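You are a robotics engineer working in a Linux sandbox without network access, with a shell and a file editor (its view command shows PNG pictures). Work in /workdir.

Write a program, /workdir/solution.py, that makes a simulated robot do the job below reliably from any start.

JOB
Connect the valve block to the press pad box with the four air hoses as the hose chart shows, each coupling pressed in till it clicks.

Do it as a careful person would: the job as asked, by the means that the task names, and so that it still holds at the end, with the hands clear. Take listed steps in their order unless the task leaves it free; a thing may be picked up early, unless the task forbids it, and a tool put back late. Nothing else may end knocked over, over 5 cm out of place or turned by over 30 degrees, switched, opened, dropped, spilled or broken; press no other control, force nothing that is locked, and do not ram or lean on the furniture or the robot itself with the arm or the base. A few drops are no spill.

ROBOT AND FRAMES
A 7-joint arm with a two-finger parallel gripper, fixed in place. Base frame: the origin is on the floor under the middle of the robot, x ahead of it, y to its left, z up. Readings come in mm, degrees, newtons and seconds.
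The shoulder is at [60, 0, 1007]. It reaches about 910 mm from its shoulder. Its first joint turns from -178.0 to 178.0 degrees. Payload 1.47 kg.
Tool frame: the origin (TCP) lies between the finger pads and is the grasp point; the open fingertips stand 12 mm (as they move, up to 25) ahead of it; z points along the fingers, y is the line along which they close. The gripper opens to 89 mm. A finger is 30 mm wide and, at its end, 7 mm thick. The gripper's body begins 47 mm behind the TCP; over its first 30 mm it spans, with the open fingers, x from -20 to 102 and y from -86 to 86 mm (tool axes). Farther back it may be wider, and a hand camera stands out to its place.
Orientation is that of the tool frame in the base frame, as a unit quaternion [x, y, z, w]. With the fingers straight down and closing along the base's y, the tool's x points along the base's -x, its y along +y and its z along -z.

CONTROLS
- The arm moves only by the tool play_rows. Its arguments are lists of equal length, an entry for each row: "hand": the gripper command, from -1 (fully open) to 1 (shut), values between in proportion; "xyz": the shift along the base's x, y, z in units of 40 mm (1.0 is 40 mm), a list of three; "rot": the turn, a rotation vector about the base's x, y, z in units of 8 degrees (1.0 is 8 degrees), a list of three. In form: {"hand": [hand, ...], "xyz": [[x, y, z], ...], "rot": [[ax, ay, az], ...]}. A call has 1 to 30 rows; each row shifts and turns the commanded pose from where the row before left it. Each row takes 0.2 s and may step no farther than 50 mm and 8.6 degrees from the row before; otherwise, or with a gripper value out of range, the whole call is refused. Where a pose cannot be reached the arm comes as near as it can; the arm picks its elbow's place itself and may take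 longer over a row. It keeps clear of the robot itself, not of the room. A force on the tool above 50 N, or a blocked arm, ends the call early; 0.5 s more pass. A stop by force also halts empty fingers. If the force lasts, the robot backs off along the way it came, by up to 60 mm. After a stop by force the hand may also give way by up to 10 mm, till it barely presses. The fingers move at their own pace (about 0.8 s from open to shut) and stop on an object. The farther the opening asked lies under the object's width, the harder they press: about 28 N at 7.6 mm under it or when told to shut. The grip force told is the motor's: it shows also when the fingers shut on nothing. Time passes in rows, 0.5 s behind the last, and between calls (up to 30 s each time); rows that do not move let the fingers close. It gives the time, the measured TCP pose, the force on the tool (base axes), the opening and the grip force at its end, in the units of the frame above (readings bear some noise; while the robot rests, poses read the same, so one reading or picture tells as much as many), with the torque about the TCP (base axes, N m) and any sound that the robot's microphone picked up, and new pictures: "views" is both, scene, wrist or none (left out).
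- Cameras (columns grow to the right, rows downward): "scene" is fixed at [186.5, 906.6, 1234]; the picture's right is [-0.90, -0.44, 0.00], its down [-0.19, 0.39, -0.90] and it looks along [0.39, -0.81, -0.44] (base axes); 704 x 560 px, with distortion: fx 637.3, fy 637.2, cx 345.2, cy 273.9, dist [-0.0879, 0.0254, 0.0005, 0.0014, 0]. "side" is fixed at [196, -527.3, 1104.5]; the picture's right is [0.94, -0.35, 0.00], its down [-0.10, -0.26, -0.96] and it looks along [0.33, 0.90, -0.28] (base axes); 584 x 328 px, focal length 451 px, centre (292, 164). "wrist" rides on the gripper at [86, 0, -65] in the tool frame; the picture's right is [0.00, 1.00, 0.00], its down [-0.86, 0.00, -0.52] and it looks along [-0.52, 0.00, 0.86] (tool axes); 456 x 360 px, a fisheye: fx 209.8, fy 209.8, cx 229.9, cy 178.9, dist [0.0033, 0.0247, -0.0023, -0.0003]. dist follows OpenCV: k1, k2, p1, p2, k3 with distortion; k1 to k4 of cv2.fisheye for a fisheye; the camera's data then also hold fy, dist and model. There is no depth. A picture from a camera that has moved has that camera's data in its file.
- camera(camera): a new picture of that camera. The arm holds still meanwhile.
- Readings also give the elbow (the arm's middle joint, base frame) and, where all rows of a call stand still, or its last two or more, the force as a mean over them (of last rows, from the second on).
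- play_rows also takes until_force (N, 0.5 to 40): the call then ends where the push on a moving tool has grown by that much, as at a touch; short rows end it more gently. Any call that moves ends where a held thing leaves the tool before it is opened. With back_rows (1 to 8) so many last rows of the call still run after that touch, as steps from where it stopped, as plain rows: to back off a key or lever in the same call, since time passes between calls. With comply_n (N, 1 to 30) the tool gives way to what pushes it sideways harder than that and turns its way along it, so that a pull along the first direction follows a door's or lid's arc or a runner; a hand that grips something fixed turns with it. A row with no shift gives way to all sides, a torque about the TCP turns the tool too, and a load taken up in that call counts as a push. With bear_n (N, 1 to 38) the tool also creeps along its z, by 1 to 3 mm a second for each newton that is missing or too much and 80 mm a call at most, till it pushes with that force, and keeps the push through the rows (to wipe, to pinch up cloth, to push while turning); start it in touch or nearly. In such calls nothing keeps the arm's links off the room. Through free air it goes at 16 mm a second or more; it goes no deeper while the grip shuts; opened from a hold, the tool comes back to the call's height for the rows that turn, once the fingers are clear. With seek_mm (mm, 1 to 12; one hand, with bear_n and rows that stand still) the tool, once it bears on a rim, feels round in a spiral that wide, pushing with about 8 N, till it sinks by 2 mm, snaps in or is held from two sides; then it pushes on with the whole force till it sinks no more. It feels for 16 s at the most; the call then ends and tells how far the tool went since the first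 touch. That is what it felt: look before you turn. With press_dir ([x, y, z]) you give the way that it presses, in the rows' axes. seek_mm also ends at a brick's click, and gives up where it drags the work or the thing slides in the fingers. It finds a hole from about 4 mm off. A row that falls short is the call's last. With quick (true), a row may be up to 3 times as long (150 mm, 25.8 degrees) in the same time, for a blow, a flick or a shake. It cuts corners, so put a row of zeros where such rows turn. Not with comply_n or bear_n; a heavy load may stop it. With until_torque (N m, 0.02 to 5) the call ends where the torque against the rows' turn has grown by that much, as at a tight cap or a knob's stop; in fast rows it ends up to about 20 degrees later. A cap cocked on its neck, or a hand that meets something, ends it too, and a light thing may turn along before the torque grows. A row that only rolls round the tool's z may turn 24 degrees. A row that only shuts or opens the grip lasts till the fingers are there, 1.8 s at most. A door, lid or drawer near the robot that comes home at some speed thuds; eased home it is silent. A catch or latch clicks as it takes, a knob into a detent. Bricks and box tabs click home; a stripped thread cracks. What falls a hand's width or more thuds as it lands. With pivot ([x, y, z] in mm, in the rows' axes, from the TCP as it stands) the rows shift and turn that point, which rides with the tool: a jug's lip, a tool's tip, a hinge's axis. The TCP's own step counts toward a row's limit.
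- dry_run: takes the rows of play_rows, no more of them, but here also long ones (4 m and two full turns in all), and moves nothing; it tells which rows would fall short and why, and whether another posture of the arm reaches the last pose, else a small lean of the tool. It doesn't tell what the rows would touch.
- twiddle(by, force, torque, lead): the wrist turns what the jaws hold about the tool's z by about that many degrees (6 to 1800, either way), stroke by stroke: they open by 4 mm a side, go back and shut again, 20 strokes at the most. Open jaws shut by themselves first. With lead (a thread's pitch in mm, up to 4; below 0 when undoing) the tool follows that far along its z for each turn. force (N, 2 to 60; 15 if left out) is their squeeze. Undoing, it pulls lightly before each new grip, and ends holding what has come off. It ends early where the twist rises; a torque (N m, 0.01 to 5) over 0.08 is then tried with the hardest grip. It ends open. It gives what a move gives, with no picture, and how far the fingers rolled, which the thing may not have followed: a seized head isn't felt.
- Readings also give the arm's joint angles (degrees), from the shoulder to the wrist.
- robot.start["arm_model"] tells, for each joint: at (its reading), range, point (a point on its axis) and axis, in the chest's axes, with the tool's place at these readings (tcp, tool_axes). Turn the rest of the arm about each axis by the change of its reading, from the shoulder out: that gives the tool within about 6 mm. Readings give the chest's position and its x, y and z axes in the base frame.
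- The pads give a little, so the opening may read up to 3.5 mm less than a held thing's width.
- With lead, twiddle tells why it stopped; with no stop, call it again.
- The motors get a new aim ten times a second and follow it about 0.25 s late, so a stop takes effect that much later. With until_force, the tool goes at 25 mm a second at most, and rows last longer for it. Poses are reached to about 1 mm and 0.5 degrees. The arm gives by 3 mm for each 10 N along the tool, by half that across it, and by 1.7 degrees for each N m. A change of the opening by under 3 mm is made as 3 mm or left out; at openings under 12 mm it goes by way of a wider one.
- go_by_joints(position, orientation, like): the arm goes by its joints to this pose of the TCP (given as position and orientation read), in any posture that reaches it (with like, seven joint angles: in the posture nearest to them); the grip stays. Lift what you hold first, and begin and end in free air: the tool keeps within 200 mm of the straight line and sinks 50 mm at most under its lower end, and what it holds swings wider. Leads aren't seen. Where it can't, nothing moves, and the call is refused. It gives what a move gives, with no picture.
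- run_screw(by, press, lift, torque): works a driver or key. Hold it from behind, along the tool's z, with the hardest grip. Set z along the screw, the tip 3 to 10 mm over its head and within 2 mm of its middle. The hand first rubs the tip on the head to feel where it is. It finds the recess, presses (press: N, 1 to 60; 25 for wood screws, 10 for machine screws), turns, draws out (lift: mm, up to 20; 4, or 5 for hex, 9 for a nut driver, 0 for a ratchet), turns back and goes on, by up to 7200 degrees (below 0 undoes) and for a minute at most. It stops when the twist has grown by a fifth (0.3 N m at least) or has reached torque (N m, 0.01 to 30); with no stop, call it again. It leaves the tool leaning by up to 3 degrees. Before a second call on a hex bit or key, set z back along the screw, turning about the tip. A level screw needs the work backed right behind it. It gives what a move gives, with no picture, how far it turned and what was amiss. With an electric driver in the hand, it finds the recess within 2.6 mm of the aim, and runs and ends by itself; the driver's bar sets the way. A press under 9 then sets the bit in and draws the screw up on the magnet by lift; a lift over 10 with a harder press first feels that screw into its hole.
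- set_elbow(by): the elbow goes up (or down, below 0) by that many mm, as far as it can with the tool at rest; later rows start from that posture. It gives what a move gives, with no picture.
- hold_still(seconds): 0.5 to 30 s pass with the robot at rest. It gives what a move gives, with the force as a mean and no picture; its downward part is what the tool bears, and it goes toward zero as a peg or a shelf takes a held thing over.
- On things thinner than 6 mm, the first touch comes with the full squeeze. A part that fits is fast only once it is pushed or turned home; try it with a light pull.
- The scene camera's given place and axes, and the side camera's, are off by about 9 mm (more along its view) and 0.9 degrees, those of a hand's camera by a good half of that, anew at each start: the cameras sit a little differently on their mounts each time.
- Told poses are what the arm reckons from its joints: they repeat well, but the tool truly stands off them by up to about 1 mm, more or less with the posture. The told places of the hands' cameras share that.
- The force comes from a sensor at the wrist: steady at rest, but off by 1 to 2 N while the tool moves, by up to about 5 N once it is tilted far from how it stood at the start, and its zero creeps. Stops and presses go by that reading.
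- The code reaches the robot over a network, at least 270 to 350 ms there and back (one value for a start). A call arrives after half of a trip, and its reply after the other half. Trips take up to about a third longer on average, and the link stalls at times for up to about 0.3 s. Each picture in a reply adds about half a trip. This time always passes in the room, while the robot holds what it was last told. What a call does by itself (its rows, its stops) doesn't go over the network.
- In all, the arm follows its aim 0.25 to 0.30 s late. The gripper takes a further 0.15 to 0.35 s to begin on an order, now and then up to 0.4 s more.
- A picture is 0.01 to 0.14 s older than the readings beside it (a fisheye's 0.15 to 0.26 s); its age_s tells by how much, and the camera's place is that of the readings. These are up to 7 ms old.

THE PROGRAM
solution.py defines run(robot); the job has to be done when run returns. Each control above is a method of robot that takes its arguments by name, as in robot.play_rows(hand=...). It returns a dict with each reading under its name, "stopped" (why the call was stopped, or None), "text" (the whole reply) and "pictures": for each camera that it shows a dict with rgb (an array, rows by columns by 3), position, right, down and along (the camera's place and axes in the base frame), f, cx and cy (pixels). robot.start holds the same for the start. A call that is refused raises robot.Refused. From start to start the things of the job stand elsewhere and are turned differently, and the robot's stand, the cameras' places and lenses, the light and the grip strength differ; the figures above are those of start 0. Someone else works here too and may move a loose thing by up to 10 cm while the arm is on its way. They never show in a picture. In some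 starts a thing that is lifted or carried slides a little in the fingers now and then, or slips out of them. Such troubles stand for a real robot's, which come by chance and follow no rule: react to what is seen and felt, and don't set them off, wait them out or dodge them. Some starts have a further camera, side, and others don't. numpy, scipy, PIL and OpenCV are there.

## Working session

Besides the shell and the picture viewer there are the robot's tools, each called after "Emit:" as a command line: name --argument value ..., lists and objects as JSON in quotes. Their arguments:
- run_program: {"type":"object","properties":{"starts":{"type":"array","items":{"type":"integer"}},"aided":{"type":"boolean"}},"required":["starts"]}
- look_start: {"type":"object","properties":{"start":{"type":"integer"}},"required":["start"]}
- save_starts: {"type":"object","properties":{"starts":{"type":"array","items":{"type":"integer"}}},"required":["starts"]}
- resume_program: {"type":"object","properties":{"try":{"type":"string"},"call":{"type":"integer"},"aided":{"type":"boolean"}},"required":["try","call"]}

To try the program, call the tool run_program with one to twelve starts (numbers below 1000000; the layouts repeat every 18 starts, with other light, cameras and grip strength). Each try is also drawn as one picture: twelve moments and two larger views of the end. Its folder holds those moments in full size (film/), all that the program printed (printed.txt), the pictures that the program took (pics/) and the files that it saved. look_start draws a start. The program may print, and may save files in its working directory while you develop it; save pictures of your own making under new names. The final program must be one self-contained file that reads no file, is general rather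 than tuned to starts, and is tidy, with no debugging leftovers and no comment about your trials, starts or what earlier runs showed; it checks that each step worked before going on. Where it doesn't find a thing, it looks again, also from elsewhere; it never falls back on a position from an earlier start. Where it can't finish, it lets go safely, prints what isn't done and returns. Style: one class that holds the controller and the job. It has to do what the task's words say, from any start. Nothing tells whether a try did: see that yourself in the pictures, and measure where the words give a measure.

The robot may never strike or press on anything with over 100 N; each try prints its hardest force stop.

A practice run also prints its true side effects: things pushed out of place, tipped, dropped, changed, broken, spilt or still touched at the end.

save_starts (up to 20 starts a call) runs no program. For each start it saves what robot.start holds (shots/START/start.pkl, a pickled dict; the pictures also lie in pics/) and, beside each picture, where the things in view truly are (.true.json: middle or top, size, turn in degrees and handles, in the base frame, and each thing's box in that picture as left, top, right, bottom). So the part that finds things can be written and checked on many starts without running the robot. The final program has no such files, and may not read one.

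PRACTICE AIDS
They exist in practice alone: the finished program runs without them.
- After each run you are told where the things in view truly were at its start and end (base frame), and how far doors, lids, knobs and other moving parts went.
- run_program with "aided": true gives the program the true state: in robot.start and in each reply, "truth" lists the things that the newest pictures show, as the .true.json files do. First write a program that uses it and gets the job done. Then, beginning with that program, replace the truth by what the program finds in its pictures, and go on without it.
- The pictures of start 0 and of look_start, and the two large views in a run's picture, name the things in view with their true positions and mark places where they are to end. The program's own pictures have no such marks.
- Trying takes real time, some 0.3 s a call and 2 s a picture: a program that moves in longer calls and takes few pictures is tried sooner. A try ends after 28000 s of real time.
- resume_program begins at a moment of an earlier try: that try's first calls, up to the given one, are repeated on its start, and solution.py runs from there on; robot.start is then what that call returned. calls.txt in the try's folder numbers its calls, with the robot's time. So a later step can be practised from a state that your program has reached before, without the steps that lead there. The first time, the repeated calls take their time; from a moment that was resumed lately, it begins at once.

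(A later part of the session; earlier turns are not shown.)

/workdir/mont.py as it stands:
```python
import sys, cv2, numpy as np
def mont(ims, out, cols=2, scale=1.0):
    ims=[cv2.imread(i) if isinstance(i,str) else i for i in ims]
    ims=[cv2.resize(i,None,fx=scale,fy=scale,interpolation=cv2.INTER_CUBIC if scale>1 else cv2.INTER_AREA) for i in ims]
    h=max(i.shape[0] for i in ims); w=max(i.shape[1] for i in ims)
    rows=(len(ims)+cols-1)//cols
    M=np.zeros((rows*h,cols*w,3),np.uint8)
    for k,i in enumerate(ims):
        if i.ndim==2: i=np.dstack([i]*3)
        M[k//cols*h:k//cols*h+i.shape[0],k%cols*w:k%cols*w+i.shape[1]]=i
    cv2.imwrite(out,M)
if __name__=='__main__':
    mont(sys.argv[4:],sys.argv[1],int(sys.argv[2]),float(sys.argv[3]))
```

```bash
cd /workdir && cat src/50_pick.py src/60_plug.py
```

```text
    # ------------------------------------------------------------------ grasps

    @staticmethod
    def block_distance(points, blocks):
        """The distance of points from the nearest of some blocks, below 0 inside."""
        out = np.maximum(blocks.min(1) - points[..., None, :], points[..., None, :] - blocks.max(1))
        return (np.linalg.norm(np.maximum(out, 0), axis=-1) + np.minimum(out.max(-1), 0)).min(-1)

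    @staticmethod
    def hold_of(pitch, bite):
        """A coupling's seat and axis in tool axes, where the pads reach past its axis by the bite."""
        c, s = np.cos(np.radians(pitch)), np.sin(np.radians(pitch))
        axis, far = np.array([c, 0, s]), np.array([-s, 0, c]) * np.sign(c)
        return (16 * abs(c) + 25 * s + SEAT_LEAD) * axis + (16 * s + 25 * abs(c) - bite) * far, axis

    @staticmethod
    def hand_pose(hold, seat, axis, way):
        """The tool pose that has a held coupling at this seat and axis, with the fingers pointing about this way."""
        frames = []
        for first, second in ((axis, way), (hold[1], UP)):
            across = unit(np.cross(first, second))
            frames.append(np.column_stack([first, across, np.cross(first, across)]))
        axes = frames[0] @ frames[1].T
        return seat - axes @ hold[0], axes

    def hand_room(self, place, axes, gap):
        """How much room the hand has to spare from the bench, the boxes and the couplings that are plugged in."""
        points = self.hull(place[None], axes[None], gap)[0]
        body = (points - place) @ axes[:, 2] < -46
        room = min((self.fixture_distance(points) - 1 - 5 * body).min(), (points[:, 2] - self.bench - 8 * body).min())
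        for label in self.seated:
            post = (self.ports[label] + np.outer([8, 19, 30], UP) - place) @ axes
            room = min(room, self.block_distance(post, np.vstack([self.finger_blocks(gap), BODY_BLOCKS])).min() - 10)
        return room

    def plan_grasp(self, coupling, clutter, pitches=PITCHES, near=None):
        """The cheapest way to take a coupling at one of these pitches, or None."""
        seat, axis = coupling["seat"], coupling["axis"]
        clutter = clutter[np.linalg.norm(clutter - seat, axis=1) < 220]
        clutter = np.unique(np.round(clutter / 8), axis=0) * 8
        clutter = clutter[np.linalg.norm(clutter - self.sleeve(coupling), axis=1) > 35]
        down = -UP if abs(axis[2]) < 0.9 else -level(self.facing)
        grasps = []
        for (pitch, cost), roll in itertools.product(pitches, (0, -8, 8, *range(15, 360, 15))):
            way = Rotation.from_rotvec(roll * axis, degrees=True).apply(down)
            for bite in (11, 8.5, 6.7, 5.2, 4):
                hold = self.hold_of(pitch, bite)
                place, axes = self.hand_pose(hold, seat, axis, way)
                if axes[2, 2] > -0.15 or near is not None and Rotation.from_matrix(axes @ near.T).magnitude() > 0.6:
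                    break
                if self.hand_room(place, axes, 21) > 0.5:
                    inside = self.block_distance((clutter - place) @ axes, np.vstack([self.finger_blocks(28), BODY_BLOCKS]))
                    grasps.append({"hold": hold, "place": place, "axes": axes, "pitch": pitch, "roll": roll, "bite": bite,
                                   "cost": cost + 0.12 * max(8.5 - bite, 0) ** 2 + 0.03 * (inside < 4).sum() + 1.5 * (1 + axes[2, 2])})
                    break
        best = None
        for grasp in sorted(grasps, key=lambda grasp: grasp["cost"])[:30]:
            if best is not None and grasp["cost"] + 0.3 > best["cost"]:
                break
            if near is None:
                postures = self.postures(grasp["place"], grasp["axes"])
            else:
                postures, miss = self.inverse(grasp["place"], grasp["axes"], self.joints, 20, 0.02)
                postures = postures[miss < 1]
            for posture in postures[:3]:
                _, miss = self.inverse(grasp["place"] - 90 * grasp["axes"][:, 2], grasp["axes"], posture, 12, 0)
                cost = grasp["cost"] + 0.6 * self.strain(posture)
                if miss[0] < 1 and (best is None or cost < best["cost"]):
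                    best = dict(grasp, posture=posture, cost=cost)
        return best

    def plan_opening(self, grasp, clutter):
        """The opening, and the shift across the coupling, with which the fingers meet the least on their way in."""
        local = (clutter - grasp["place"]) @ grasp["axes"]
        options = []
        for gap in (20, 24, 28):
            play = gap / 2 - self.scale * SLEEVE_RADIUS
            for shift in np.linspace(-play, play, 9):
                depth = -self.block_distance(local - [0, shift, 0], self.finger_blocks(gap)[:4])
                caught = (np.abs(local - [0, shift, 8]) < [16, gap / 2, 17]).all(1)
                room = self.hand_room(grasp["place"] + grasp["axes"] @ [0, shift, -1], grasp["axes"], gap)
                cost = ramp(depth, -1.5, 1.5).sum() + 2 * caught.sum() + 200 * max(-room, 0)
                options.append((cost / 30 + 0.06 * max(5 - play + abs(shift), 0) ** 2, gap, shift))
        return min(options)

    def come_down(self, place, axes, posture):
        """Takes the hand to a low pose by way of one above it."""
        for height in (250, 200, 150, 100):
            above = np.r_[place[:2], max(place[2], self.bench + height)]
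            joints, miss = self.inverse(above, axes, posture, 20, 0.03)
            if miss[0] < 1 and self.strain(joints[0]) < self.strain(posture) + 1.5 and self.travel(above, axes, joints):
                self.glide(place, axes)
                return np.linalg.norm(self.place - place) < 10
        return False

    def inspect(self, coupling, grasp):
        """Looks at a coupling from close by. Gives its pose anew, and points of what lies round it."""
        axes = grasp["axes"]
        places = []
        for side in (-55, 55, 0):
            for distance in range(165, 300, 20):
                place = self.view_place(self.sleeve(coupling), axes, distance) + side * axes[:, 1]
                if self.hand_room(place, axes, 36) > 15:
                    places.append(place)
                    break
        if len(places) < 2 or not self.come_down(places[0], axes, grasp["posture"]):
            return None, None
        views = []
        for place in places:
            self.glide(place, axes)
            views.append(self.classify(self.look()))
        coupling = self.fit_coupling(views, coupling["colour"], coupling["seat"], coupling["axis"], (2.0, 0.12))
        outline = coupling["seat"] + np.outer(np.linspace(NIPPLE_END, BOOT_END - 14, 32) * self.scale, coupling["axis"])
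        radii = np.interp(np.linspace(NIPPLE_END, BOOT_END - 14, 32), [SLEEVE_END - 1, SLEEVE_END + 3, -3, 1],
                          [BOOT_RADIUS, SLEEVE_RADIUS, SLEEVE_RADIUS, NIPPLE_RADIUS]) * self.scale + 1.5
        for view in views:
            sizes = radii * view["f"] / np.linalg.norm(outline - self.camera_pose(view)[0], axis=1)
            for pixel, size in zip(self.project(view, outline), sizes):
                cv2.circle(view["open"], np.round(pixel * 4).astype(int).tolist(), int(size * 4), 0, -1, shift=2)
        grid = self.sleeve(coupling) + np.mgrid[-50:51:2, -50:51:2, -50:51:2].reshape(3, -1).T
        return coupling, self.hose_cloud(views, grid[grid[:, 2] > self.bench + 2.5])[0]

    def close_on(self, grasp, gap, shift=0.0):
        """Takes the fingers to a grasp, with this opening and so far to its side, and shuts them."""
        axes = grasp["axes"]
        place = grasp["place"] + shift * axes[:, 1]
        self.hand = 1 - gap / 44.4
        self.glide(place - 70 * axes[:, 2], axes)
        if not self.ease(place - 28 * axes[:, 2], axes):
            return False
        self.settle()
        self.glide(place, axes, step=4, until_force=6)
        self.settle()
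        self.note("down", (place - self.place) @ axes)
        if (place - self.place) @ axes[:, 2] > 2.5:
            self.play(np.outer([2, -4, 5, -6, 6, -6, 3, 0], axes[:, 1]), bear_n=5)
            self.note("wiggled", (place - self.place) @ axes, self.force)
            self.play([min(-3, (place - self.place) @ axes[:, 2]) * axes[:, 2]])
        self.hand = 1.0
        self.play([-shift / 2 * axes[:, 1]] * 2)
        self.grip(0)
        self.note("gap", self.gap, self.force)
        return True

    def holds_coupling(self):
        return abs(self.gap - 2 * self.scale * SLEEVE_RADIUS) < 2.0

    def pick(self, coupling, grasp, cloud):
        """Takes hold of a coupling. Gives how it lies in the hand, or None."""
        self.grip(36)
        self.tag = "inspect"
        coupling, clutter = self.inspect(coupling, grasp)
        if coupling is None or coupling["mark"] < CLEAR_MARKS[coupling["colour"]]:
            self.note("not there", coupling and coupling["mark"])
            return None
        grasp = self.plan_grasp(coupling, cloud[0], near=self.axes)
        if grasp is None:
            self.note("no grasp")
            return None
        cost, gap, shift = self.plan_opening(grasp, clutter)
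        self.note("pick", coupling["colour"], round(coupling["mark"], 2), self.bench_axes(coupling["seat"]), coupling["axis"], grasp["pitch"], grasp["roll"], grasp["bite"], round(grasp["cost"], 1), round(cost, 1), gap, round(shift, 1))
        if not (self.close_on(grasp, gap, shift) and self.holds_coupling()):
            self.let_go()
            return None
        return (coupling["seat"] - self.place) @ self.axes * [1, 0, 1], unit(coupling["axis"] @ self.axes * [1, 0, 1])

    def let_go(self):
        """Opens the fingers a little and draws them back."""
        self.grip(max(24, self.gap + 5))
        self.ease(self.place - 60 * self.axes[:, 2])

    # ------------------------------------------------------------------ plugging in

    def way_in(self, label):
        """The level direction in which the hand comes at a port."""
        back = heading_of(self.box_frame(VALVES if label in VALVES else CUSHIONS)[1][:, 0])
        return level(back + np.clip((heading_of(self.ports[label]) - back) / 2, -15, 15))

    def see_hold(self, view, hold):
        """How a coupling lies between the fingers: so that its parts divide the picture into the evenest patches."""
        eye = (self.camera_pose(view)[0] - view["place"]) @ view["axes"]
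        rear = hold[0] + self.scale * SLEEVE_END * hold[1]
        down, across = np.mgrid[-8:22:0.45, -5.6:5.7:0.8]
        window = rear + down[..., None] * unit(np.cross(rear - eye, [0, 1, 0])) + across[..., None] * [0, 1, 0]
        tones = np.sqrt(self.sample(view, view["rgb"].astype(np.float32), view["place"] + window @ view["axes"].T))
        tones = (tones - 0.6 * tones.mean(-1, keepdims=True)).reshape(-1, 3)
        tones -= tones.mean(0)
        rays = (window - eye).reshape(-1, 3)
        shifts, tilts = np.mgrid[-5:5.1:0.3, -21:21.1:1].reshape(2, -1)
        axes = Rotation.from_rotvec(np.outer(tilts, [0, 1, 0]), degrees=True).apply(hold[1])
        near = np.cross(axes, [0, 1, 0])
        seats = hold[0] - 24 * (hold[1] - axes) + shifts[:, None] * near
        rims = []
        for along, radius in ((BOOT_END, NIPPLE_RADIUS), (SLEEVE_END, BOOT_RADIUS), (SLEEVE_END, SLEEVE_RADIUS),
                              (NUT_END, SLEEVE_RADIUS), (0, NUT_RADIUS)):
            centres = seats + self.scale * along * axes - eye
            depth = (centres * axes).sum(1, keepdims=True) / (axes @ rays.T)
            down = depth * (near @ rays.T) - (centres * near).sum(1, keepdims=True)
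            inside = np.hypot(down, depth * rays[:, 1] + eye[1]) < self.scale * radius
            rims.append((inside, down < 0, np.abs(depth * rays[:, 1] + eye[1]) < self.scale * radius))
        parts = [inside | above & within for inside, above, within in rims]
        patches = np.select([*parts[:2], rims[2][0], rims[2][1], *parts[3:]], range(1, 7))
        explained = sum((((patches == i) @ tones) ** 2).sum(1) / ((patches == i).sum(1) + 1) for i in range(7))
        misfit = np.log(1 - explained / (tones ** 2).sum())
        best = np.argmin(misfit + 0.0005 * tilts ** 2 + 0.01 * shifts ** 2)
        self.note("hold", round(shifts[best], 1), tilts[best], round(misfit[best], 2), round(np.median(misfit), 2))
        return seats[best], axes[best]

    def load(self, force, shift=(0.0, 0.0, 0.0)):
        """Shifts the commanded pose by what the arm gives between the force felt and the one wanted."""
        at, _, points, pivots = self.forward(self.joints[None])
        levers = np.cross(pivots[0], at - points[0])
        excess = self.force - self.tare - force * UP
        give = JOINT_GIVE * levers @ (excess * [0.5, 0.5, 1])
        self.play([give @ levers + HAND_GIVE * excess + shift, np.zeros(3)], [np.degrees(give @ pivots[0]), np.zeros(3)])

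    def unload(self):
        for _ in range(4):
            if np.linalg.norm(self.force - self.tare) > 2.5:
                self.load(0)

    def stir(self, radius, turns=1):
        """Moves the tool round a small level circle."""
        path = [np.zeros(3)] + [radius * level(60 * i) for i in range(6 * turns + 1)] + [np.zeros(3)]
        self.play(np.diff(path, axis=0))

    def bear_down(self, point, anchor, forces, floor):
        """Presses down harder and harder, with a point of the tool kept over the anchor, till a click or the floor."""
        for force in forces:
            offset = self.place + self.axes @ point - anchor
            self.note("  bear", offset, self.force - self.tare, self.gap, self.clicked)
            if self.clicked or offset[2] < floor:
                break
            self.load(force, -0.8 * offset * [1, 1, 0])
            if not self.clicked and force in forces[1::2]:
                self.stir(1.3)
        self.note("  bore", self.place + self.axes @ point - anchor, self.force - self.tare, self.gap, self.clicked)

    def carry(self, hold, label):
        """Takes the held coupling to before its port, pointing down. Where the hose snags, it tries a higher way."""
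        way = self.way_in(label)
        postures = self.postures(*self.hand_pose(hold, self.ports[label], -UP, way))
        if not len(postures):
            return False
        posture = min(postures, key=lambda joints: self.strain(joints) + np.abs(joints - self.joints).sum() / 200)
        place, axes = self.hand_pose(hold, self.ports[label] - 100 * way + 60 * UP, unit(-UP - 0.45 * way), way)
        self.ease(self.place + 15 * UP)
        self.ease(self.place - 30 * self.axes[:, 2])
        for extra in (0, 70, 140):
            start = self.place
            self.ease(self.raised(110 + extra))
            self.ease(self.place + max(90 - self.bench_axes(self.place)[0], 0) * level(self.facing))
            if not self.holds_coupling():
                break
            if self.travel(place + extra * UP, axes, posture, laden=True):
                return True
            self.glide(self.place + 25 * unit(start - self.place - UP), step=10)
        return False

    def height_over(self, hold, label):
        return (self.place + self.axes @ hold[0] - self.ports[label])[2]

    def feel_in(self, hold, label):
        """Feels for the port with the nipple. Gives the place to keep the seat over, or None if it did not go in."""
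        port, way, length = self.ports[label], self.way_in(label), NIPPLE_END * self.scale
        for seat in (port - 35 * way + (length + 5) * UP, port + (length + 4) * UP):
            if not any(self.ease(*self.hand_pose(hold, seat + extra * UP, -UP, way)) for extra in (0, 8)):
                return None
        self.look()
        self.tare, self.clicked = self.force, False
        self.glide(*self.hand_pose(hold, port + 3 * UP, -UP, way), step=2, until_force=3)
        self.load(5)
        if self.height_over(hold, label) > length - 5:
            self.stir(1.8)
            self.load(6)
        self.note("  in", self.place + self.axes @ hold[0] - port, self.force - self.tare)
        if self.height_over(hold, label) > length - 2.5:
            self.play(np.zeros((8, 3)), bear_n=8, seek_mm=6, press_dir=[0, 0, -1])
            self.load(6)
            self.note("  seek", self.place + self.axes @ hold[0] - port, self.force - self.tare)
            port = np.r_[(self.place + self.axes @ hold[0])[:2], port[2]]
        if self.clicked or self.height_over(hold, label) < length - 2.5:
            return port
        self.unload()
        self.ease(self.place + 12 * UP)
        return None

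    def insert(self, hold, label):
        """Puts the held coupling into its port and presses it. Tells whether its nipple is in the port."""
        for side in (25, -25, 40):
            port, way = self.ports[label], self.way_in(label)
            self.ease(*self.hand_pose(hold, port - 55 * way + side * np.cross(UP, way) + 35 * UP, -UP, way))
            view = self.classify(self.look())
            rings = self.follow_box(VALVES if label in VALVES else CUSHIONS, [view])
            if label in rings and np.linalg.norm(self.ports[label] - port) < 5:
                break
        seen = self.see_hold(view, hold)
        slid = np.linalg.norm(seen[0] - hold[0] + NIPPLE_END * (seen[1] - hold[1])) > 2.8 or seen[1] @ hold[1] < 0.996
        for hold in (seen, hold) if slid else (hold, seen):
            anchor = self.feel_in(hold, label) if self.holds_coupling() else None
            if anchor is not None:
                self.bear_down(hold[0], anchor, (10, 14, 18, 21, 24), 1.0)
                self.unload()
                return True
        return False

    def press_home(self, label):
        """Presses a coupling that stands in its port home by its shoulder."""
        corner = np.array([-15.0, 0.0, 24.0])
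        shoulder = self.ports[label] - self.scale * SLEEVE_END * UP
        self.grip(22)
        self.ease(shoulder + 14 * UP - self.axes @ corner)
        self.grip(10.5)
        self.settle()
        self.tare, self.clicked = self.force, False
        self.glide(shoulder - self.axes @ corner, step=2, until_force=3)
        self.bear_down(corner, shoulder, (8, 16, 22, 28, 33, 38, 41, 43), -3.0)
        self.unload()

    def withdraw(self):
        """Lets go at a port and takes the hand out from under the hoses."""
        self.let_go()
        self.look()
        self.ease(self.place + 90 * level(self.facing) + 30 * UP, tool_frame(heading_of(self.axes[:, 1]) + 90, 45))

    def plug(self, coupling, grasp, cloud, label):
        """Takes a coupling up and plugs it into its port. Tells whether it stands in the port."""
        hold = self.pick(coupling, grasp, cloud)
        if hold is None:
            return False
        self.tag, self.held = "held", hold
        if not (self.carry(hold, label) and self.insert(hold, label)):
            self.note("put down", self.gap)
            self.ease(self.place + 25 * UP)
            self.put_down(self.bench_axes(self.place)[1], tool_frame(heading_of(self.axes[:, 1]) + 90, 15))
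            return False
        if not self.clicked:
            self.press_home(label)
        self.seated[label] = self.clicked
        self.pressed_again.discard(label)
        self.withdraw()
        return True

    def press_again(self, label):
        """Goes back to a coupling that may not be home and presses it once more."""
        self.pressed_again.add(label)
        place, axes = self.hand_pose(self.hold_of(PITCHES[0][0], 8), self.ports[label] + 10 * UP, -UP, self.way_in(label))
        self.grip(26)
        for posture in self.postures(place, axes)[:1]:
            if self.come_down(place - 110 * axes[:, 2], axes, posture):
                if self.ease(place, axes):
                    self.press_home(label)
                    self.seated[label] |= self.clicked
                self.withdraw()

    # ------------------------------------------------------------------ laying a hose's end out

    def put_down(self, left, axes):
        """Lays what the fingers hold on the bench, so far to the left before the boxes, with the tool turned so."""
        spot = self.bench_points(130, np.clip(left, -170, 170), 35)
        if self.gap > 3:
            self.travel(np.r_[spot[:2], self.raised(100)[2]], axes, laden=True)
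            self.ease(np.r_[self.place[:2], spot[2]])
        self.let_go()

    def tug_spots(self, colour, couplings, cloud):
        """Stretches of a hose near its free end, each in the form of a coupling that points to that end."""
        points = cloud[0][cloud[1] == COLOURS.index(colour)]
        fixed = next((self.ports[label] for label in CHART[colour] if label in self.seated), self.middle)
        front, left, height = self.bench_axes(points).T
        if couplings:
            remoteness = cKDTree([coupling["seat"] for coupling in couplings]).query(points)[0]
            usable = (remoteness > 60) & (remoteness < 200)
        else:
            remoteness = -np.linalg.norm(points - fixed, axis=1)
            usable = (height < 160) & (self.fixture_distance(points) > 15)
        usable &= (front < 235) & (abs(left) < 340) & (np.linalg.norm(points - fixed - 60 * UP, axis=1) > 50)
        spots = [(coupling["seat"] + along * coupling["axis"], coupling["axis"]) for coupling in couplings for along in (-19, -4, -52)]
        for i in np.argsort(remoteness):
            if usable[i] and len(spots) < 10:
                gaps = np.linalg.norm(points - points[i], axis=1)
                near = gaps < 20
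                usable &= gaps > 10
                offsets = points[near] - points[near].mean(0)
                _, spreads, ways = np.linalg.svd(offsets / np.sqrt(near.sum()), full_matrices=False)
                if near.sum() > 11 and spreads[0] > max(8.5, 2 * spreads[1]):
                    spots.append((points[near].mean(0), np.copysign(1, -remoteness[near] @ offsets @ ways[0]) * ways[0]))
                    usable &= gaps > 25
        return [{"colour": colour, "seat": np.r_[point[:2], max(point[2], self.bench + 5)] + 19 * axis, "axis": axis}
                for point, axis in spots]

    def tug(self, spot, grasp):
        """Takes a hose by a stretch near its free end and lays that end out on the open bench."""
        self.grip(30)
        if not self.come_down(grasp["place"] - 90 * grasp["axes"][:, 2], grasp["axes"], grasp["posture"]):
            return False
        gap = next((gap for gap in (32, 27) if self.hand_room(grasp["place"], grasp["axes"], gap) > 0.5), 21)
        if not self.close_on(grasp, gap) or self.gap < 3:
            self.let_go()
            return False
        self.ease(self.place - 30 * self.axes[:, 2] + 15 * UP)
        self.ease(self.raised(170))
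        fixed = [self.ports[label] for label in CHART[spot["colour"]] if label in self.seated]
        left = self.bench_axes((fixed or [self.place])[0])[1]
        way = level(self.facing + np.copysign(75, left))
        self.put_down(left - np.copysign(150 if fixed else 60, left), self.hand_pose(grasp["hold"], self.place, way, -UP)[1])
        return True
```

```bash
cd /workdir && cat src/70_job.py dev.py exp.py mock.py nt.sh scenes.py show.py off.py
```

```text
    # ------------------------------------------------------------------ the job

    def scan(self, spots, height, leans):
        """Looks at the bench from these spots. Gives the views, the points of the hoses and the free couplings."""
        self.tag = "scan"
        self.glide(self.raised(150))
        self.grip(89)
        spots = self.bench_points(*(spots + self.random.uniform(-20, 20, (len(spots), 2))).T, height)
        if np.linalg.norm(spots[-1] - self.place) < np.linalg.norm(spots[0] - self.place):
            spots = spots[::-1]
        views = [self.classify(self.look()) for spot in spots
                 if any(self.travel(spot, tool_frame(self.facing + 180, lean)) for lean in leans)]
        if len(views) < 2:
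            raise RuntimeError("the hand did not get to where it sees the bench")
        rings = self.follow_box(VALVES, views) + self.follow_box(CUSHIONS, views)
        self.check_seats(views, rings)
        cloud = self.hose_cloud(views, self.bench_points(*np.mgrid[-140:330:4, -520:520:4, 3:280:4]))
        free = {}
        for colour, labels in CHART.items():
            wanted = sum(label not in self.seated for label in labels)
            if wanted:
                free[colour] = [coupling for coupling in self.find_couplings(views, cloud, colour)
                                if coupling["mark"] > CLEAR_MARKS[colour] and not self.is_seated(coupling)][:wanted]
        return cloud, free

    def is_seated(self, coupling):
        upright = coupling["axis"][2] < -0.97 and abs(coupling["seat"][2] - self.middle[2]) < 6
        return any(np.linalg.norm(self.sleeve(coupling) - self.ports[label] - 19 * UP)
                   < (110 if upright and HOSE_AT[label] == coupling["colour"] else 14) for label in self.seated)

    def check_seats(self, views, rings):
        """Forgets the couplings that are out of their ports again, and notes those that may not be home."""
        self.doubtful = []
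        for label, clicked in list(self.seated.items()):
            post = self.fit_coupling(views, HOSE_AT[label], self.ports[label] + UP, -UP, (2.0, 0.03))
            there = post["mark"] > CLEAR_MARKS[HOSE_AT[label]] - 0.08
            proud = there and post["seat"][2] - self.ports[label][2] > 2.3
            if not there or proud: self.note("SEAT", label, clicked, round(post["mark"], 2), post["seat"] - self.ports[label], label in rings)
            if not there and (label in rings or not clicked) or proud and not clicked and label in self.pressed_again:
                del self.seated[label]
            elif (proud or not clicked) and label not in self.pressed_again:
                self.doubtful.append(label)

    def tangled(self, cloud, free):
        """The colours of the hoses with two free ends that touch a hose with one."""
        sleeves = [self.sleeve(coupling) for couplings in free.values() for coupling in couplings]
        bare = (cKDTree(sleeves + list(self.ports.values())).query(cloud[0])[0] > 38) & (self.bench_axes(cloud[0])[:, 0] < 215)
        hoses = {colour: cKDTree(cloud[0][bare & (cloud[1] == COLOURS.index(colour))]) for colour in free}
        begun = [colour for colour in free if any(label in self.seated for label in CHART[colour])]
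        return [colour for colour in free if colour not in begun
                and any(hoses[colour].count_neighbors(hoses[other], 11) > 60 for other in begun)]

    def setbacks(self, coupling):
        """What the earlier failures with a hose, above all those at the same place, add to the cost of a move."""
        return sum(0.7 + 2 * (np.linalg.norm(other["seat"] - coupling["seat"]) < 15)
                   for other in self.failures if other["colour"] == coupling["colour"])

    def plug_moves(self, cloud, free):
        """The ways to plug a coupling in now, each as its cost, the coupling, its grasp and its port's label."""
        moves, tangled = [], self.tangled(cloud, free)
        for colour, couplings in free.items():
            empty = [label for label in CHART[colour] if label not in self.seated]
            for coupling in couplings:
                grasp = self.plan_grasp(coupling, cloud[0])
                self.note("  option", colour, round(coupling["mark"], 2), self.bench_axes(coupling["seat"]).round(), coupling["axis"], grasp and round(grasp["cost"], 1), colour in tangled)
                if grasp is not None:
                    label = max(empty, key=lambda label: (self.ports[label] - coupling["seat"]) @ coupling["axis"])
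                    cost = grasp["cost"] + self.bench_axes(coupling["seat"])[0] / 60 + self.setbacks(coupling)
                    moves.append((cost + (0 if colour in tangled else 5 * len(empty)), coupling, grasp, label))
        return moves

    def tug_moves(self, cloud, free, colour):
        """The ways to lay a hose's free end out, in the same form but without a label."""
        moves, empty = [], sum(label not in self.seated for label in CHART[colour])
        for rank, spot in enumerate(self.tug_spots(colour, free[colour], cloud)):
            grasp = self.plan_grasp(spot, cloud[0], TUG_PITCHES) if len(moves) < 4 else None
            self.note("  spot", colour, self.bench_axes(self.sleeve(spot)).round(), spot["axis"], grasp and round(grasp["cost"], 1))
            if grasp is not None:
                moves.append((grasp["cost"] / 2 + 0.5 * rank + self.setbacks(spot) + 5 * empty + 4, spot, grasp, None))
        return moves

    def advance(self):
        """Looks at how things stand and makes the best next move. Tells whether there was anything left to do."""
        for spots, height, leans in OUTLOOKS:
            cloud, free = self.scan(spots, height, leans)
            if self.doubtful:
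                self.press_again(self.doubtful[0])
                return True
            moves = self.plug_moves(cloud, free)
            stuck = [colour for colour in free if not any(move[1]["colour"] == colour and self.setbacks(move[1]) < 4 for move in moves)]
            if all(free[colour] for colour in stuck):
                break
        moves += [move for colour in stuck for move in self.tug_moves(cloud, free, colour)]
        if moves:
            _, coupling, grasp, label = min(moves, key=lambda move: move[0])
            done = self.plug(coupling, grasp, cloud, label) if label else self.tug(coupling, grasp)
            if not (done and label):
                self.failures.append(coupling)
            self.note("RESULT", coupling["colour"], label or "tug", done)
        return bool(free)

    def connect(self):
        self.survey()
        for _ in range(self.limit):
            if not self.advance():
                break


import pickle, time, traceback
np.set_printoptions(precision=1, suppress=True, linewidth=200, legacy='1.25')
class Dev(HoseJob):
    def __init__(self, robot):
        self.log = []; self.trace = []; self.notes = []; self.scenes = []
        cam = robot.camera
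        class Proxy:
            def __getattr__(p, name): return getattr(robot, name)
            def camera(p, **kw):
                r = cam(**kw); self.truth = r.get('truth'); return r
        super().__init__(Proxy())
    def look(self):
        v = super().look(); self.log.append(v)
        v.update(t=self.reply['t'], joints=self.joints, truth=self.truth, hold=getattr(self, 'held', None), tag=getattr(self, 'tag', ''), ports=dict(self.ports), seated=dict(self.seated))
        return v
    def scan(self, *a, **k):
        r = super().scan(*a, **k)
        self.scenes.append(cv2.imencode('.jpg', self.robot.camera(camera='scene')['pictures']['scene']['rgb'][..., ::-1])[1])
        return r
    def read(self, r):
        super().read(r)
        if r.get('heard') not in (None, 'snap'): self.note('HEARD', r['heard'])
        if r.get('stopped') and 'changed by' not in r['stopped']: self.note('STOPPED', r['stopped'][:150])
        return r
    def play(self, shifts, turns=None, **o):
        a = (self.place, self.axes, self.force, self.joints)
        stopped = super().play(shifts, turns, **o); r = self.reply
        self.trace.append((r['t'], np.sum(shifts, 0), None if turns is None else np.sum(turns, 0), len(shifts), o, a, (self.place, self.axes, self.force, r['torque'], self.gap, r.get('heard'))))
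        return stopped
    def note(self, *a):
        self.notes.append('[%d|%d] ' % (self.reply['t'], len(self.log)) + ' '.join(map(str, a)))
    def dump(self):
        self.log = [{k: x for k, x in v.items() if k not in ('classes', 'open', 'slender')} for v in self.log]
        st = {k: v for k, v in self.__dict__.items() if k not in ('robot', 'reply')}
        pickle.dump(st, open('log.pkl', 'wb'))
        open('notes.txt', 'w').write('\n'.join(self.notes) + '\n')
        T = {(t['name'], tuple(t['centre'])) for v in self.log[-4:] for t in v['truth'] or [] if 'coupl' in t['name']}
        ok = [l for l, p in self.ports.items() if any(HOSE_AT[l] in n and np.linalg.norm(np.array(c) - p - 12.3 * UP) < 3 for n, c in T)]
        print(sum(self.seated.values()), 'clicked', len(ok), 'true;', ' '.join(n.split()[3] + ('' if n.split()[4][0] == 'T' else '!') for n in self.notes if 'RESULT' in n))
def run(robot):
    j = Dev(robot); j.limit = 15
    try:
        j.connect()
    except Exception:
        print(traceback.format_exc()[-300:])
    finally:
        j.dump()
"""crash test of solution.py with a kinematic mock robot that replays logged pictures"""
import pickle, sys, numpy as np, solution as S, os
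from scipy.spatial.transform import Rotation as R
L=pickle.load(open(sys.argv[1] if len(sys.argv)>1 else 'runs/013_start0/log.pkl','rb'))['log']
rng=np.random.default_rng(1)
class Mock:
    class Refused(Exception): pass
    start=pickle.load(open('shots/0/start.pkl','rb'))
    def __init__(m):
        m.k=S.HoseJob(m); m.p=m.k.place; m.A=m.k.axes; m.q=m.k.joints; m.gap=89; m.t=0; m.n=0
    def r(m,**k):
        m.t+=1
        if m.t>int(os.environ.get('N',330)): raise SystemExit('mock: enough')
        return {**{'position':m.p,'orientation':R.from_matrix(m.A).as_quat(),'joint angles':m.q,'force':[0,0,0],'torque':[0,0,0],'finger_gap':m.gap,'t':m.t,'stopped':None},**k}
    def hold_still(m,seconds): return m.r()
    def play_rows(m,hand,xyz,rot,**o):
        assert 0<len(hand)==len(xyz)==len(rot)<=30 and np.linalg.norm(xyz,axis=1).max()<=1.25 and np.linalg.norm(rot,axis=1).max()<=1.075 and abs(hand[0])<=1
        for x,w in zip(xyz,rot): m.p=m.p+40*np.array(x); m.A=R.from_rotvec(8*np.array(w),degrees=True).as_matrix()@m.A
        m.q=m.k.inverse(m.p,m.A,m.q,10,0)[0][0]; m.gap=44.4*(1-hand[0]) or 15.3
        return m.r(heard='snap' if rng.random()<.03 else None, stopped='the force on the tool changed by' if o and rng.random()<.08 else None)
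    def go_by_joints(m,position,orientation,like):
        if rng.random()<.1: raise m.Refused('no')
        m.p=np.array(position); m.A=R.from_quat(orientation).as_matrix(); m.q=np.array(like); return m.r()
    def camera(m,camera):
        m.n+=camera=='wrist'
        pool=L[:16] if m.n<22 else L[-4:]
        v=min(pool,key=lambda v:np.linalg.norm(v['place']-m.p)+100*np.linalg.norm(v['axes']-m.A))
        return {'pictures':{camera:v},'truth':v['truth']}
os.makedirs('/tmp/mock',exist_ok=True); m=Mock(); os.chdir('/tmp/mock')
S.run(m)
# nt.sh RUN START [from to]: condensed notes
grep -v "  bear\|  option\|  spot\|\] down\|\] gap 1[45]\|  bore.*True" /workdir/runs/0$1_start$2/notes.txt | grep -v "box.*\[ *-\?0\.[0-9]\? \+-\?0\.[0-9]\? \+-\?0\. *\]" | awk -F'[][|]' -v a=${3:-0} -v b=${4:-99999} '$2>=a&&$2<=b' | sed 's/stopped in row/r/; s/the force on the tool changed by.*/F/; s/  */ /g' | cut -c1-${W:-130}
import sys,pickle,cv2,numpy as np
from mont import mont
ims=[];cols=4;sc=.62
for x in sys.argv[1:]:
    if x[0]=='s': sc=float(x[1:]); continue
    if x[0]=='n': cols=int(x[1:]); continue
    if '_' in x: r,n=x.split('_'); S=pickle.load(open(f'runs/{int(r):03d}_start{n}/log.pkl','rb'))['scenes']; nm=x; continue
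    for k in (range(len(S)) if x=='all' else [int(x)]):
        im=cv2.resize(cv2.imdecode(S[k],1),None,fx=sc,fy=sc,interpolation=cv2.INTER_AREA); cv2.putText(im,f'{nm}:{k}',(2,12),0,.45,(0,255,0)); ims.append(im)
mont(ims,'v/a.png',cols)
"""show.py RUN idx... [-c x0,y0,x1,y1] [-s scale] [-n cols]: montage of logged wrist views"""
import sys, pickle, glob, cv2, numpy as np
from mont import mont
a=sys.argv[1:]; crop=None; sc=1; cols=4; ims=[]; L=None
while a:
    x=a.pop(0)
    if x=='-c': crop=list(map(int,a.pop(0).split(',')))
    elif x=='-s': sc=float(a.pop(0))
    elif x=='-n': cols=int(a.pop(0))
    elif '_' in x: r,n=x.split('_'); L=pickle.load(open(f'runs/{int(r):03d}_start{n}/log.pkl','rb'))['log']; nm=x
    else:
        im=L[int(x)]['rgb'][...,::-1]
        if crop: im=im[crop[1]:crop[3],crop[0]:crop[2]]
        im=cv2.resize(im,None,fx=sc,fy=sc,interpolation=cv2.INTER_CUBIC)
        cv2.putText(im,nm+':'+x,(2,12),0,0.45,(0,255,0),1); ims.append(im)
mont(ims,'v/a.png',cols)
"""offline helpers: load a logged state into a HoseJob built from the current sources"""
import glob, pickle, time, sys
exec(''.join(open(f).read() for f in sorted(glob.glob('/workdir/src/*.py'))))
from mont import mont
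np.set_printoptions(precision=2, suppress=True, linewidth=200, legacy="1.25")
def load(path):
    class R: start = pickle.load(open('/workdir/shots/4/start.pkl', 'rb'))
    j = HoseJob(R)
    j.__dict__.update(pickle.load(open(path, 'rb')))
    return j
def up(im, k=2): return cv2.resize(im, None, fx=k, fy=k, interpolation=cv2.INTER_CUBIC)
def cls(v): return np.clip((v['classes']@np.array([(0,0,255),(255,80,0),(0,220,255),(255,255,255)]))*v['open'][...,None]+(1-v['open'][...,None])*[0,60,0],0,255).astype(np.uint8)
HoseJob.note = lambda self, *a: print(*a)
def draw_hold(j, v, hold, k=5, box=(180,190,265,280)):
    im=up(np.clip(np.sqrt(v['rgb'][box[1]:box[3],box[0]:box[2],::-1]/255.)*290,0,255).astype(np.uint8),k)
    s,a=hold; n=np.cross(a,[0,-1,0]); t=np.radians(np.arange(0,360,15))[:,None]
    for al,r in ((0,6.9),(-8,7.7),(-30,7.7),(-30,4.3),(-37,4.3)):
        P=s+j.scale*(al*a+r*(np.cos(t)*n+np.sin(t)*[0,1,0]))
        for p in j.project(v,v['place']+P@v['axes'].T):
            cv2.circle(im,tuple(((p-box[:2]+.5)*k).astype(int).tolist()),1,(0,255,0) if al in(0,-37) else (255,0,255),-1)
    return im
def draw_coupling(j, v, c, k=5, half=36):
    m=j.project(v,c['seat']-12*c['axis']).round().astype(int); o=m-half
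    im=cv2.warpAffine(v['rgb'][...,::-1],np.array([[k,0,-k*o[0]],[0,k,-k*o[1]]],float),(2*half*k,)*2,flags=cv2.INTER_CUBIC)
    a=c['axis']; ray=j.camera_pose(v)[0]-c['seat']; s=unit(np.cross(a,ray)); n=np.cross(s,a); t=np.radians(np.arange(-90,91,30))[:,None]
    for al,r in ((NIPPLE_END,3.2),(0,6.9),(NUT_END,7.7),(SLEEVE_END,7.7),(BOOT_END,4.3)):
        for p in j.project(v,c['seat']+j.scale*(al*a+r*(np.cos(t)*n+np.sin(t)*s))):
            cv2.circle(im,tuple(((p-o)*k).round().astype(int).tolist()),1,(0,255,0),-1)
    return im
def truth_c(v,p): return min((np.array(t['centre']) for t in v['truth'] if 'coupl' in t['name']),key=lambda c:np.linalg.norm(c-p))
```

```bash
cd /workdir && python scenes.py s.55 n5 15_0 all && sh nt.sh 15 0 | head -120
```

```text
[93|13] pick yellow 0.9 [64.2 -8.7 7.8] [ 0.2 -1. 0. ] 158 0 6.7 0.8 0.5 28 1.6
[131|13] CREEP [ 25.4 -0.8 -27. 0.1 -6.4 0.1 6.9] [ 0.4 2.2 -1.5] None
[137|14] hold -0.8 -4.0 -1.51 -0.63
[151|15] in [-0.1 -0.1 8. ] [ 0.1 -0.2 5.6]
[176|16] RESULT yellow TOE True
[248|27] pick yellow 0.89 [ 203.6 -107.8 7.8] [-0.8 -0.6 0. ] 158 0 6.7 0.5 0.1 28 0.0
[287|27] CREEP [ 7.1 7. -0.6 -10.3 71.5 7. -62.2] [ 0.2 -0.1 -0.4] None
[295|28] hold -0.2 -1.0 -1.2 -0.61
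[309|29] in [ 0.1 -0.1 9. ] [-0.1 -0.2 6.6]
[321|29] bore [-0.4 -0.3 3.3] [-1.3 -0.8 23.8] 14.8 False
[356|30] RESULT yellow 3 True
[402|37] pick red 0.86 [111. -29. 8.] [-0.1 -1. 0. ] 158 0 6.7 0.6 0.1 28 0.0
[439|38] hold 0.4 -2.0 -1.36 -0.68
[454|39] in [ 0.4 -0.3 11.1] [0.8 0.1 5.3]
[471|39] seek [-5.2 9.5 9.5] [-3.6 -3.2 7. ]
[487|40] in [ 0.2 0.2 10. ] [ 0.6 -0.3 4.6]
[505|40] seek [-10. 5.9 9. ] [-1.8 -3.9 6.5]
[517|40] bore [ 0.2 -0.1 9.1] [-0.6 0.3 24.6] 15.1 False
[529|40] bore [-1.7 0. -6.8] [0.2 0.1 0.2] 9.9 False
[541|41] RESULT red WAIST True
[559|45] SEAT WAIST False 0.23 [ 3.9 -1.1 -3.8] True
[585|48] pick red 0.85 [ 28.5 -121.6 45.3] [-0.6 -0.8 -0. ] 158 0 5.2 1.5 16.3 20 0.0
[618|48] CREEP [-26. -5.3 32.5 -0.7 24.6 -0.4 -23.6] [ 0.4 -0.5 -0.5] None
[624|49] hold 0.7 0.0 -1.28 -0.66
[639|50] in [ 0.3 -0.5 8.2] [ 0.5 -0.1 4.7]
[659|51] RESULT red WAIST True
[701|58] pick red 0.8 [ 70.4 -52.5 8.3] [-0.8 -0.1 -0.5] 158 -8 11 0.2 25.4 28 -6.5
[738|58] CREEP [-43.3 -2.2 58.9 -29.9 72.6 -39.9 -99.2] [ 1.1 -1.2 -0.5] None
[738|58] refused [ 56.3 45.3 7.6 80.4 115.3 -35.6 -91.2]
[743|59] hold -1.7 1.0 -1.73 -1.0
[757|60] in [ 0.3 -0.9 7.1] [ 0.1 -0.7 5.9]
[769|60] bore [ 0.2 -0.9 1.8] [-1.4 -2.6 23.5] 15.1 False
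[780|60] HELD BACK [-0.8 0. 4.3] [ 0.8 -1. -2. ] r 3: F
[807|61] RESULT red 1 True
[853|68] pick black 0.73 [ 78.9 -69.2 7.6] [ 0.1 1. -0. ] 158 0 6.7 0.6 20.7 28 6.5
[866|68] wiggled [-0.1 1.9 1. ] [ 0.7 -1.9 4.5]
[893|68] CREEP [-12.8 -3.2 25.5 -5.6 65.7 -2. -62.1] [ 1. -0.8 -0.3] None
[911|69] hold 1.3 -5.0 -0.96 -0.67
[926|70] in [-0.7 0.4 11.1] [-1.2 -0.7 5.1]
[939|70] STOPPED r 8: it sank and bears again, or is held from two sides; the commanded pose is now the measured one
[940|70] seek [3.6 1.2 3.3] [-0.8 -0.8 7. ]
[961|71] RESULT black 4 True
[1010|78] pick blue 0.79 [ 85.1 -80.3 7.8] [-0.3 1. 0. ] 158 0 6.7 1.5 0.1 28 0.0
[1047|78] CREEP [-36.3 -2.8 45.8 -20.5 62. -22.7 -77.3] [ 2. -0.9 -0.4] None
[1047|78] refused [ 58.3 35. 0.8 99.3 107.1 -26.9 -79.9]
[1058|80] hold -0.5 1.0 -0.84 -0.53
[1072|81] in [ 0. -0.5 7.6] [0.2 0.2 5.4]
[1098|82] RESULT blue 2 True
[1149|89] pick blue 0.81 [199. 12.8 6.5] [-1. -0.1 -0.3] 165 8 11 0.5 1.0 24 2.3
[1184|89] CREEP [ -7.6 -13.4 14.3 1.8 20.8 4. -25.9] [ 0.9 -0.7 0. ] None
[1200|92] hold 1.0 3.0 -1.68 -0.86
[1215|93] in [-0.6 -0.3 8.5] [-0.9 -0.1 5.9]
[1227|93] bore [-0.8 -0.4 4.1] [-4.5 -0.5 25. ] 14.8 False
[1260|93] bore [-0. -0.2 2.8] [-0.9 0. 42.7] 9.9 False
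[1277|94] RESULT blue HEEL True
[1303|98] SEAT HEEL False 0.55 [-0.9 -0.4 3.8] False
[1354|98] bore [ 0.1 -0.2 2.8] [ 1. -0.7 42.3] 11.7 False
[1390|103] SEAT HEEL False 0.57 [-1.9 -2.1 4.5] False
[1416|106] pick blue 0.65 [ 4.9 -54.1 43.4] [-0. 0. -1.] 158 330 11 1.5 48.2 20 -0.6
[1432|106] HELD BACK [-0.1 0.1 14.8] [1. 0.7 0.2] r 1: F
[1434|106] HELD BACK [-22.6 -15.5 11.5] [ 1. -0.1 0.8] r 1: F
[1435|106] HELD BACK [ 0.3 0. 37.5] [ 0.2 -0.2 2.2] r 1: F
[1437|106] HELD BACK [-68.1 -4.6 0. ] [-0.4 -0.8 2.1] r 1: F
[1438|106] CREEP [ 57.8 -33.5 -38.9 18.8 44.9 38.3 1.6] [1.1 0.6 0.6] r 2: F
[1442|106] HELD BACK [ -0.1 -0.2 111.7] [ 0.1 -0.1 2.7] r 2: F
[1443|106] HELD BACK [-73.2 -5.3 -0.1] [1.8 0.2 0.9] r 1: F
[1445|106] CREEP [ 54. -43.6 -27.4 1.8 131.4 43.7 -83.5] [ 0.3 -0.2 3.3] r 1: F
[1449|106] HELD BACK [ -0.4 -0.4 183.6] [ 1.1 -0.2 1.9] r 2: F
[1450|106] HELD BACK [-74.2 -5.5 -0.1] [2.2 0.2 0.9] r 1: F
[1452|106] CREEP [-38.9 -74.2 54.7 16. 61.3 71.7 -9.3] [ 0.9 -0.1 0.5] r 1: F
[1453|106] put down 15.1
[1455|106] HELD BACK [-0.2 -0.1 24.5] [ 0.7 -0.3 1.6] r 2: F
[1456|106] CREEP [ 20.3 -43. -7.7 9.9 30.1 86.5 -9.7] [ 0.8 -0.8 1.7] r 2: F
[1458|106] HELD BACK [ 0. 0. -30.8] [ 1.9 -0.5 1.2] r 1: F
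[1464|106] RESULT blue HEEL False
[1512|113] pick black 0.75 [ 79. 140.7 6. ] [-0.4 0.9 -0.2] 158 -8 8.5 0.6 0.0 28 0.0
[1535|113] HELD BACK [-2.4 -0.7 -0.4] [ 4.3 2.2 -0.2] r 1: F
[1537|113] CREEP [ -7. -11.3 -2.3 7.4 -12.8 12.3 -35.5] [ 3.6 1.8 -0.2] r 2: F
[1542|113] HELD BACK [-0.5 -0.9 35.6] [ 3. 1. -1.5] r 5: F
[1544|113] HELD BACK [-3. -1.2 0.3] [ 5.3 3.5 -1.9] r 1: F
[1546|113] CREEP [ -40.4 -33.8 24.7 52.7 22.4 -55.1 -113. ] [ 4.1 2.5 -1.5] r 2: F
[1550|113] HELD BACK [ -0.6 -0.7 107.6] [ 3.7 1.5 -1. ] r 3: F
[1553|113] CREEP [-47.7 -45. 26. 47.5 5.1 -36.6 -95.4] [ 3.9 1.7 -1.7] r 2: F
[1554|113] put down 14.8
[1557|113] HELD BACK [ 0. -1. 0.7] [ 4.3 1.9 -1.4] r 2: F
[1559|113] CREEP [ 10. 2.9 -3.3 -7.2 -21.6 16.7 20.4] [ 3.6 1.4 -0.8] r 4: F
[1562|113] HELD BACK [ -1.3 1.2 -55.1] [ 3. -0.6 1.3] r 4: F
[1568|113] HELD BACK [-2.1 -1.3 5.7] [ 3.7 1.4 -1.2] r 4: F
[1568|113] RESULT black BALL False
[1617|120] pick blue 0.52 [ 6.8 -53.4 43.1] [-0. -0. -1.] 158 -8 11 1.1 50.7 20 -2.5
[1632|120] wiggled [-0.3 0.6 7.5] [-2.6 -1.5 5.3]
[1637|120] gap 0.0 [ 0.5 -0.3 2.1]
[1642|120] RESULT blue HEEL False
[1664|124] SEAT 1 True 0.3 [-7.1 -6.6 6. ] False
[1693|127] pick blue 0.58 [ 4.6 -53.4 44.9] [-0.2 -0.1 -1. ] 158 330 11 1.2 44.5 20 1.9
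[1709|127] HELD BACK [-0.4 -0.4 12.1] [-0.1 -0.9 5.1] r 1: F
[1710|127] HELD BACK [-20.2 -12.9 16.1] [ 1.3 -0.3 3.9] r 1: F
[1736|130] hold 1.0 9.0 -1.82 -1.23
[1753|131] in [ 0.4 -0.7 9.4] [ 1. -0.8 5.9]
[1766|131] bore [ 0.2 -0.8 4.1] [ 1.2 -1.7 24.4] 14.8 False
[1800|131] bore [ 0.2 -0.8 2. ] [-0.9 -1.1 43.1] 11.2 False
[1816|132] RESULT blue HEEL True
[1837|136] SEAT 1 True 0.28 [-6.9 -7.3 6.3] False
[1888|136] bore [ 0.9 -1.3 2.3] [ 2.9 -0.4 42.7] 11.2 False
[1925|141] SEAT 1 True 0.26 [-6.3 -7.5 6.7] False
[1925|141] SEAT HEEL False 0.59 [-1.9 -0.6 2.5] False
[1958|144] pick blue 0.65 [ 4.6 -52.7 42.9] [ 0.1 -0.1 -1. ] 158 15 11 1.1 31.3 20 -2.5
[1974|144] HELD BACK [ 0.7 -0.4 13.1] [-0.8 -0.8 4.1] r 1: F
[1976|144] HELD BACK [-27. 6.1 9.6] [ 0.3 -0.1 1.8] r 1: F
[1977|144] HELD BACK [-0.2 0. 36.6] [ 0.7 -0.5 3.4] r 1: F
[1979|144] HELD BACK [-63.7 -5.1 -0.1] [-0.6 -0.1 2.9] r 1: F
[1991|145] hold 0.1 6.0 -1.71 -1.13
[2007|146] in [-0.8 -0.3 8.1] [ 0.6 -0.2 5.4]
[2020|146] bore [-0.4 -0. 2.7] [-0.7 -0.6 24.1] 15.1 False
[2039|147] RESULT blue HEEL True
```

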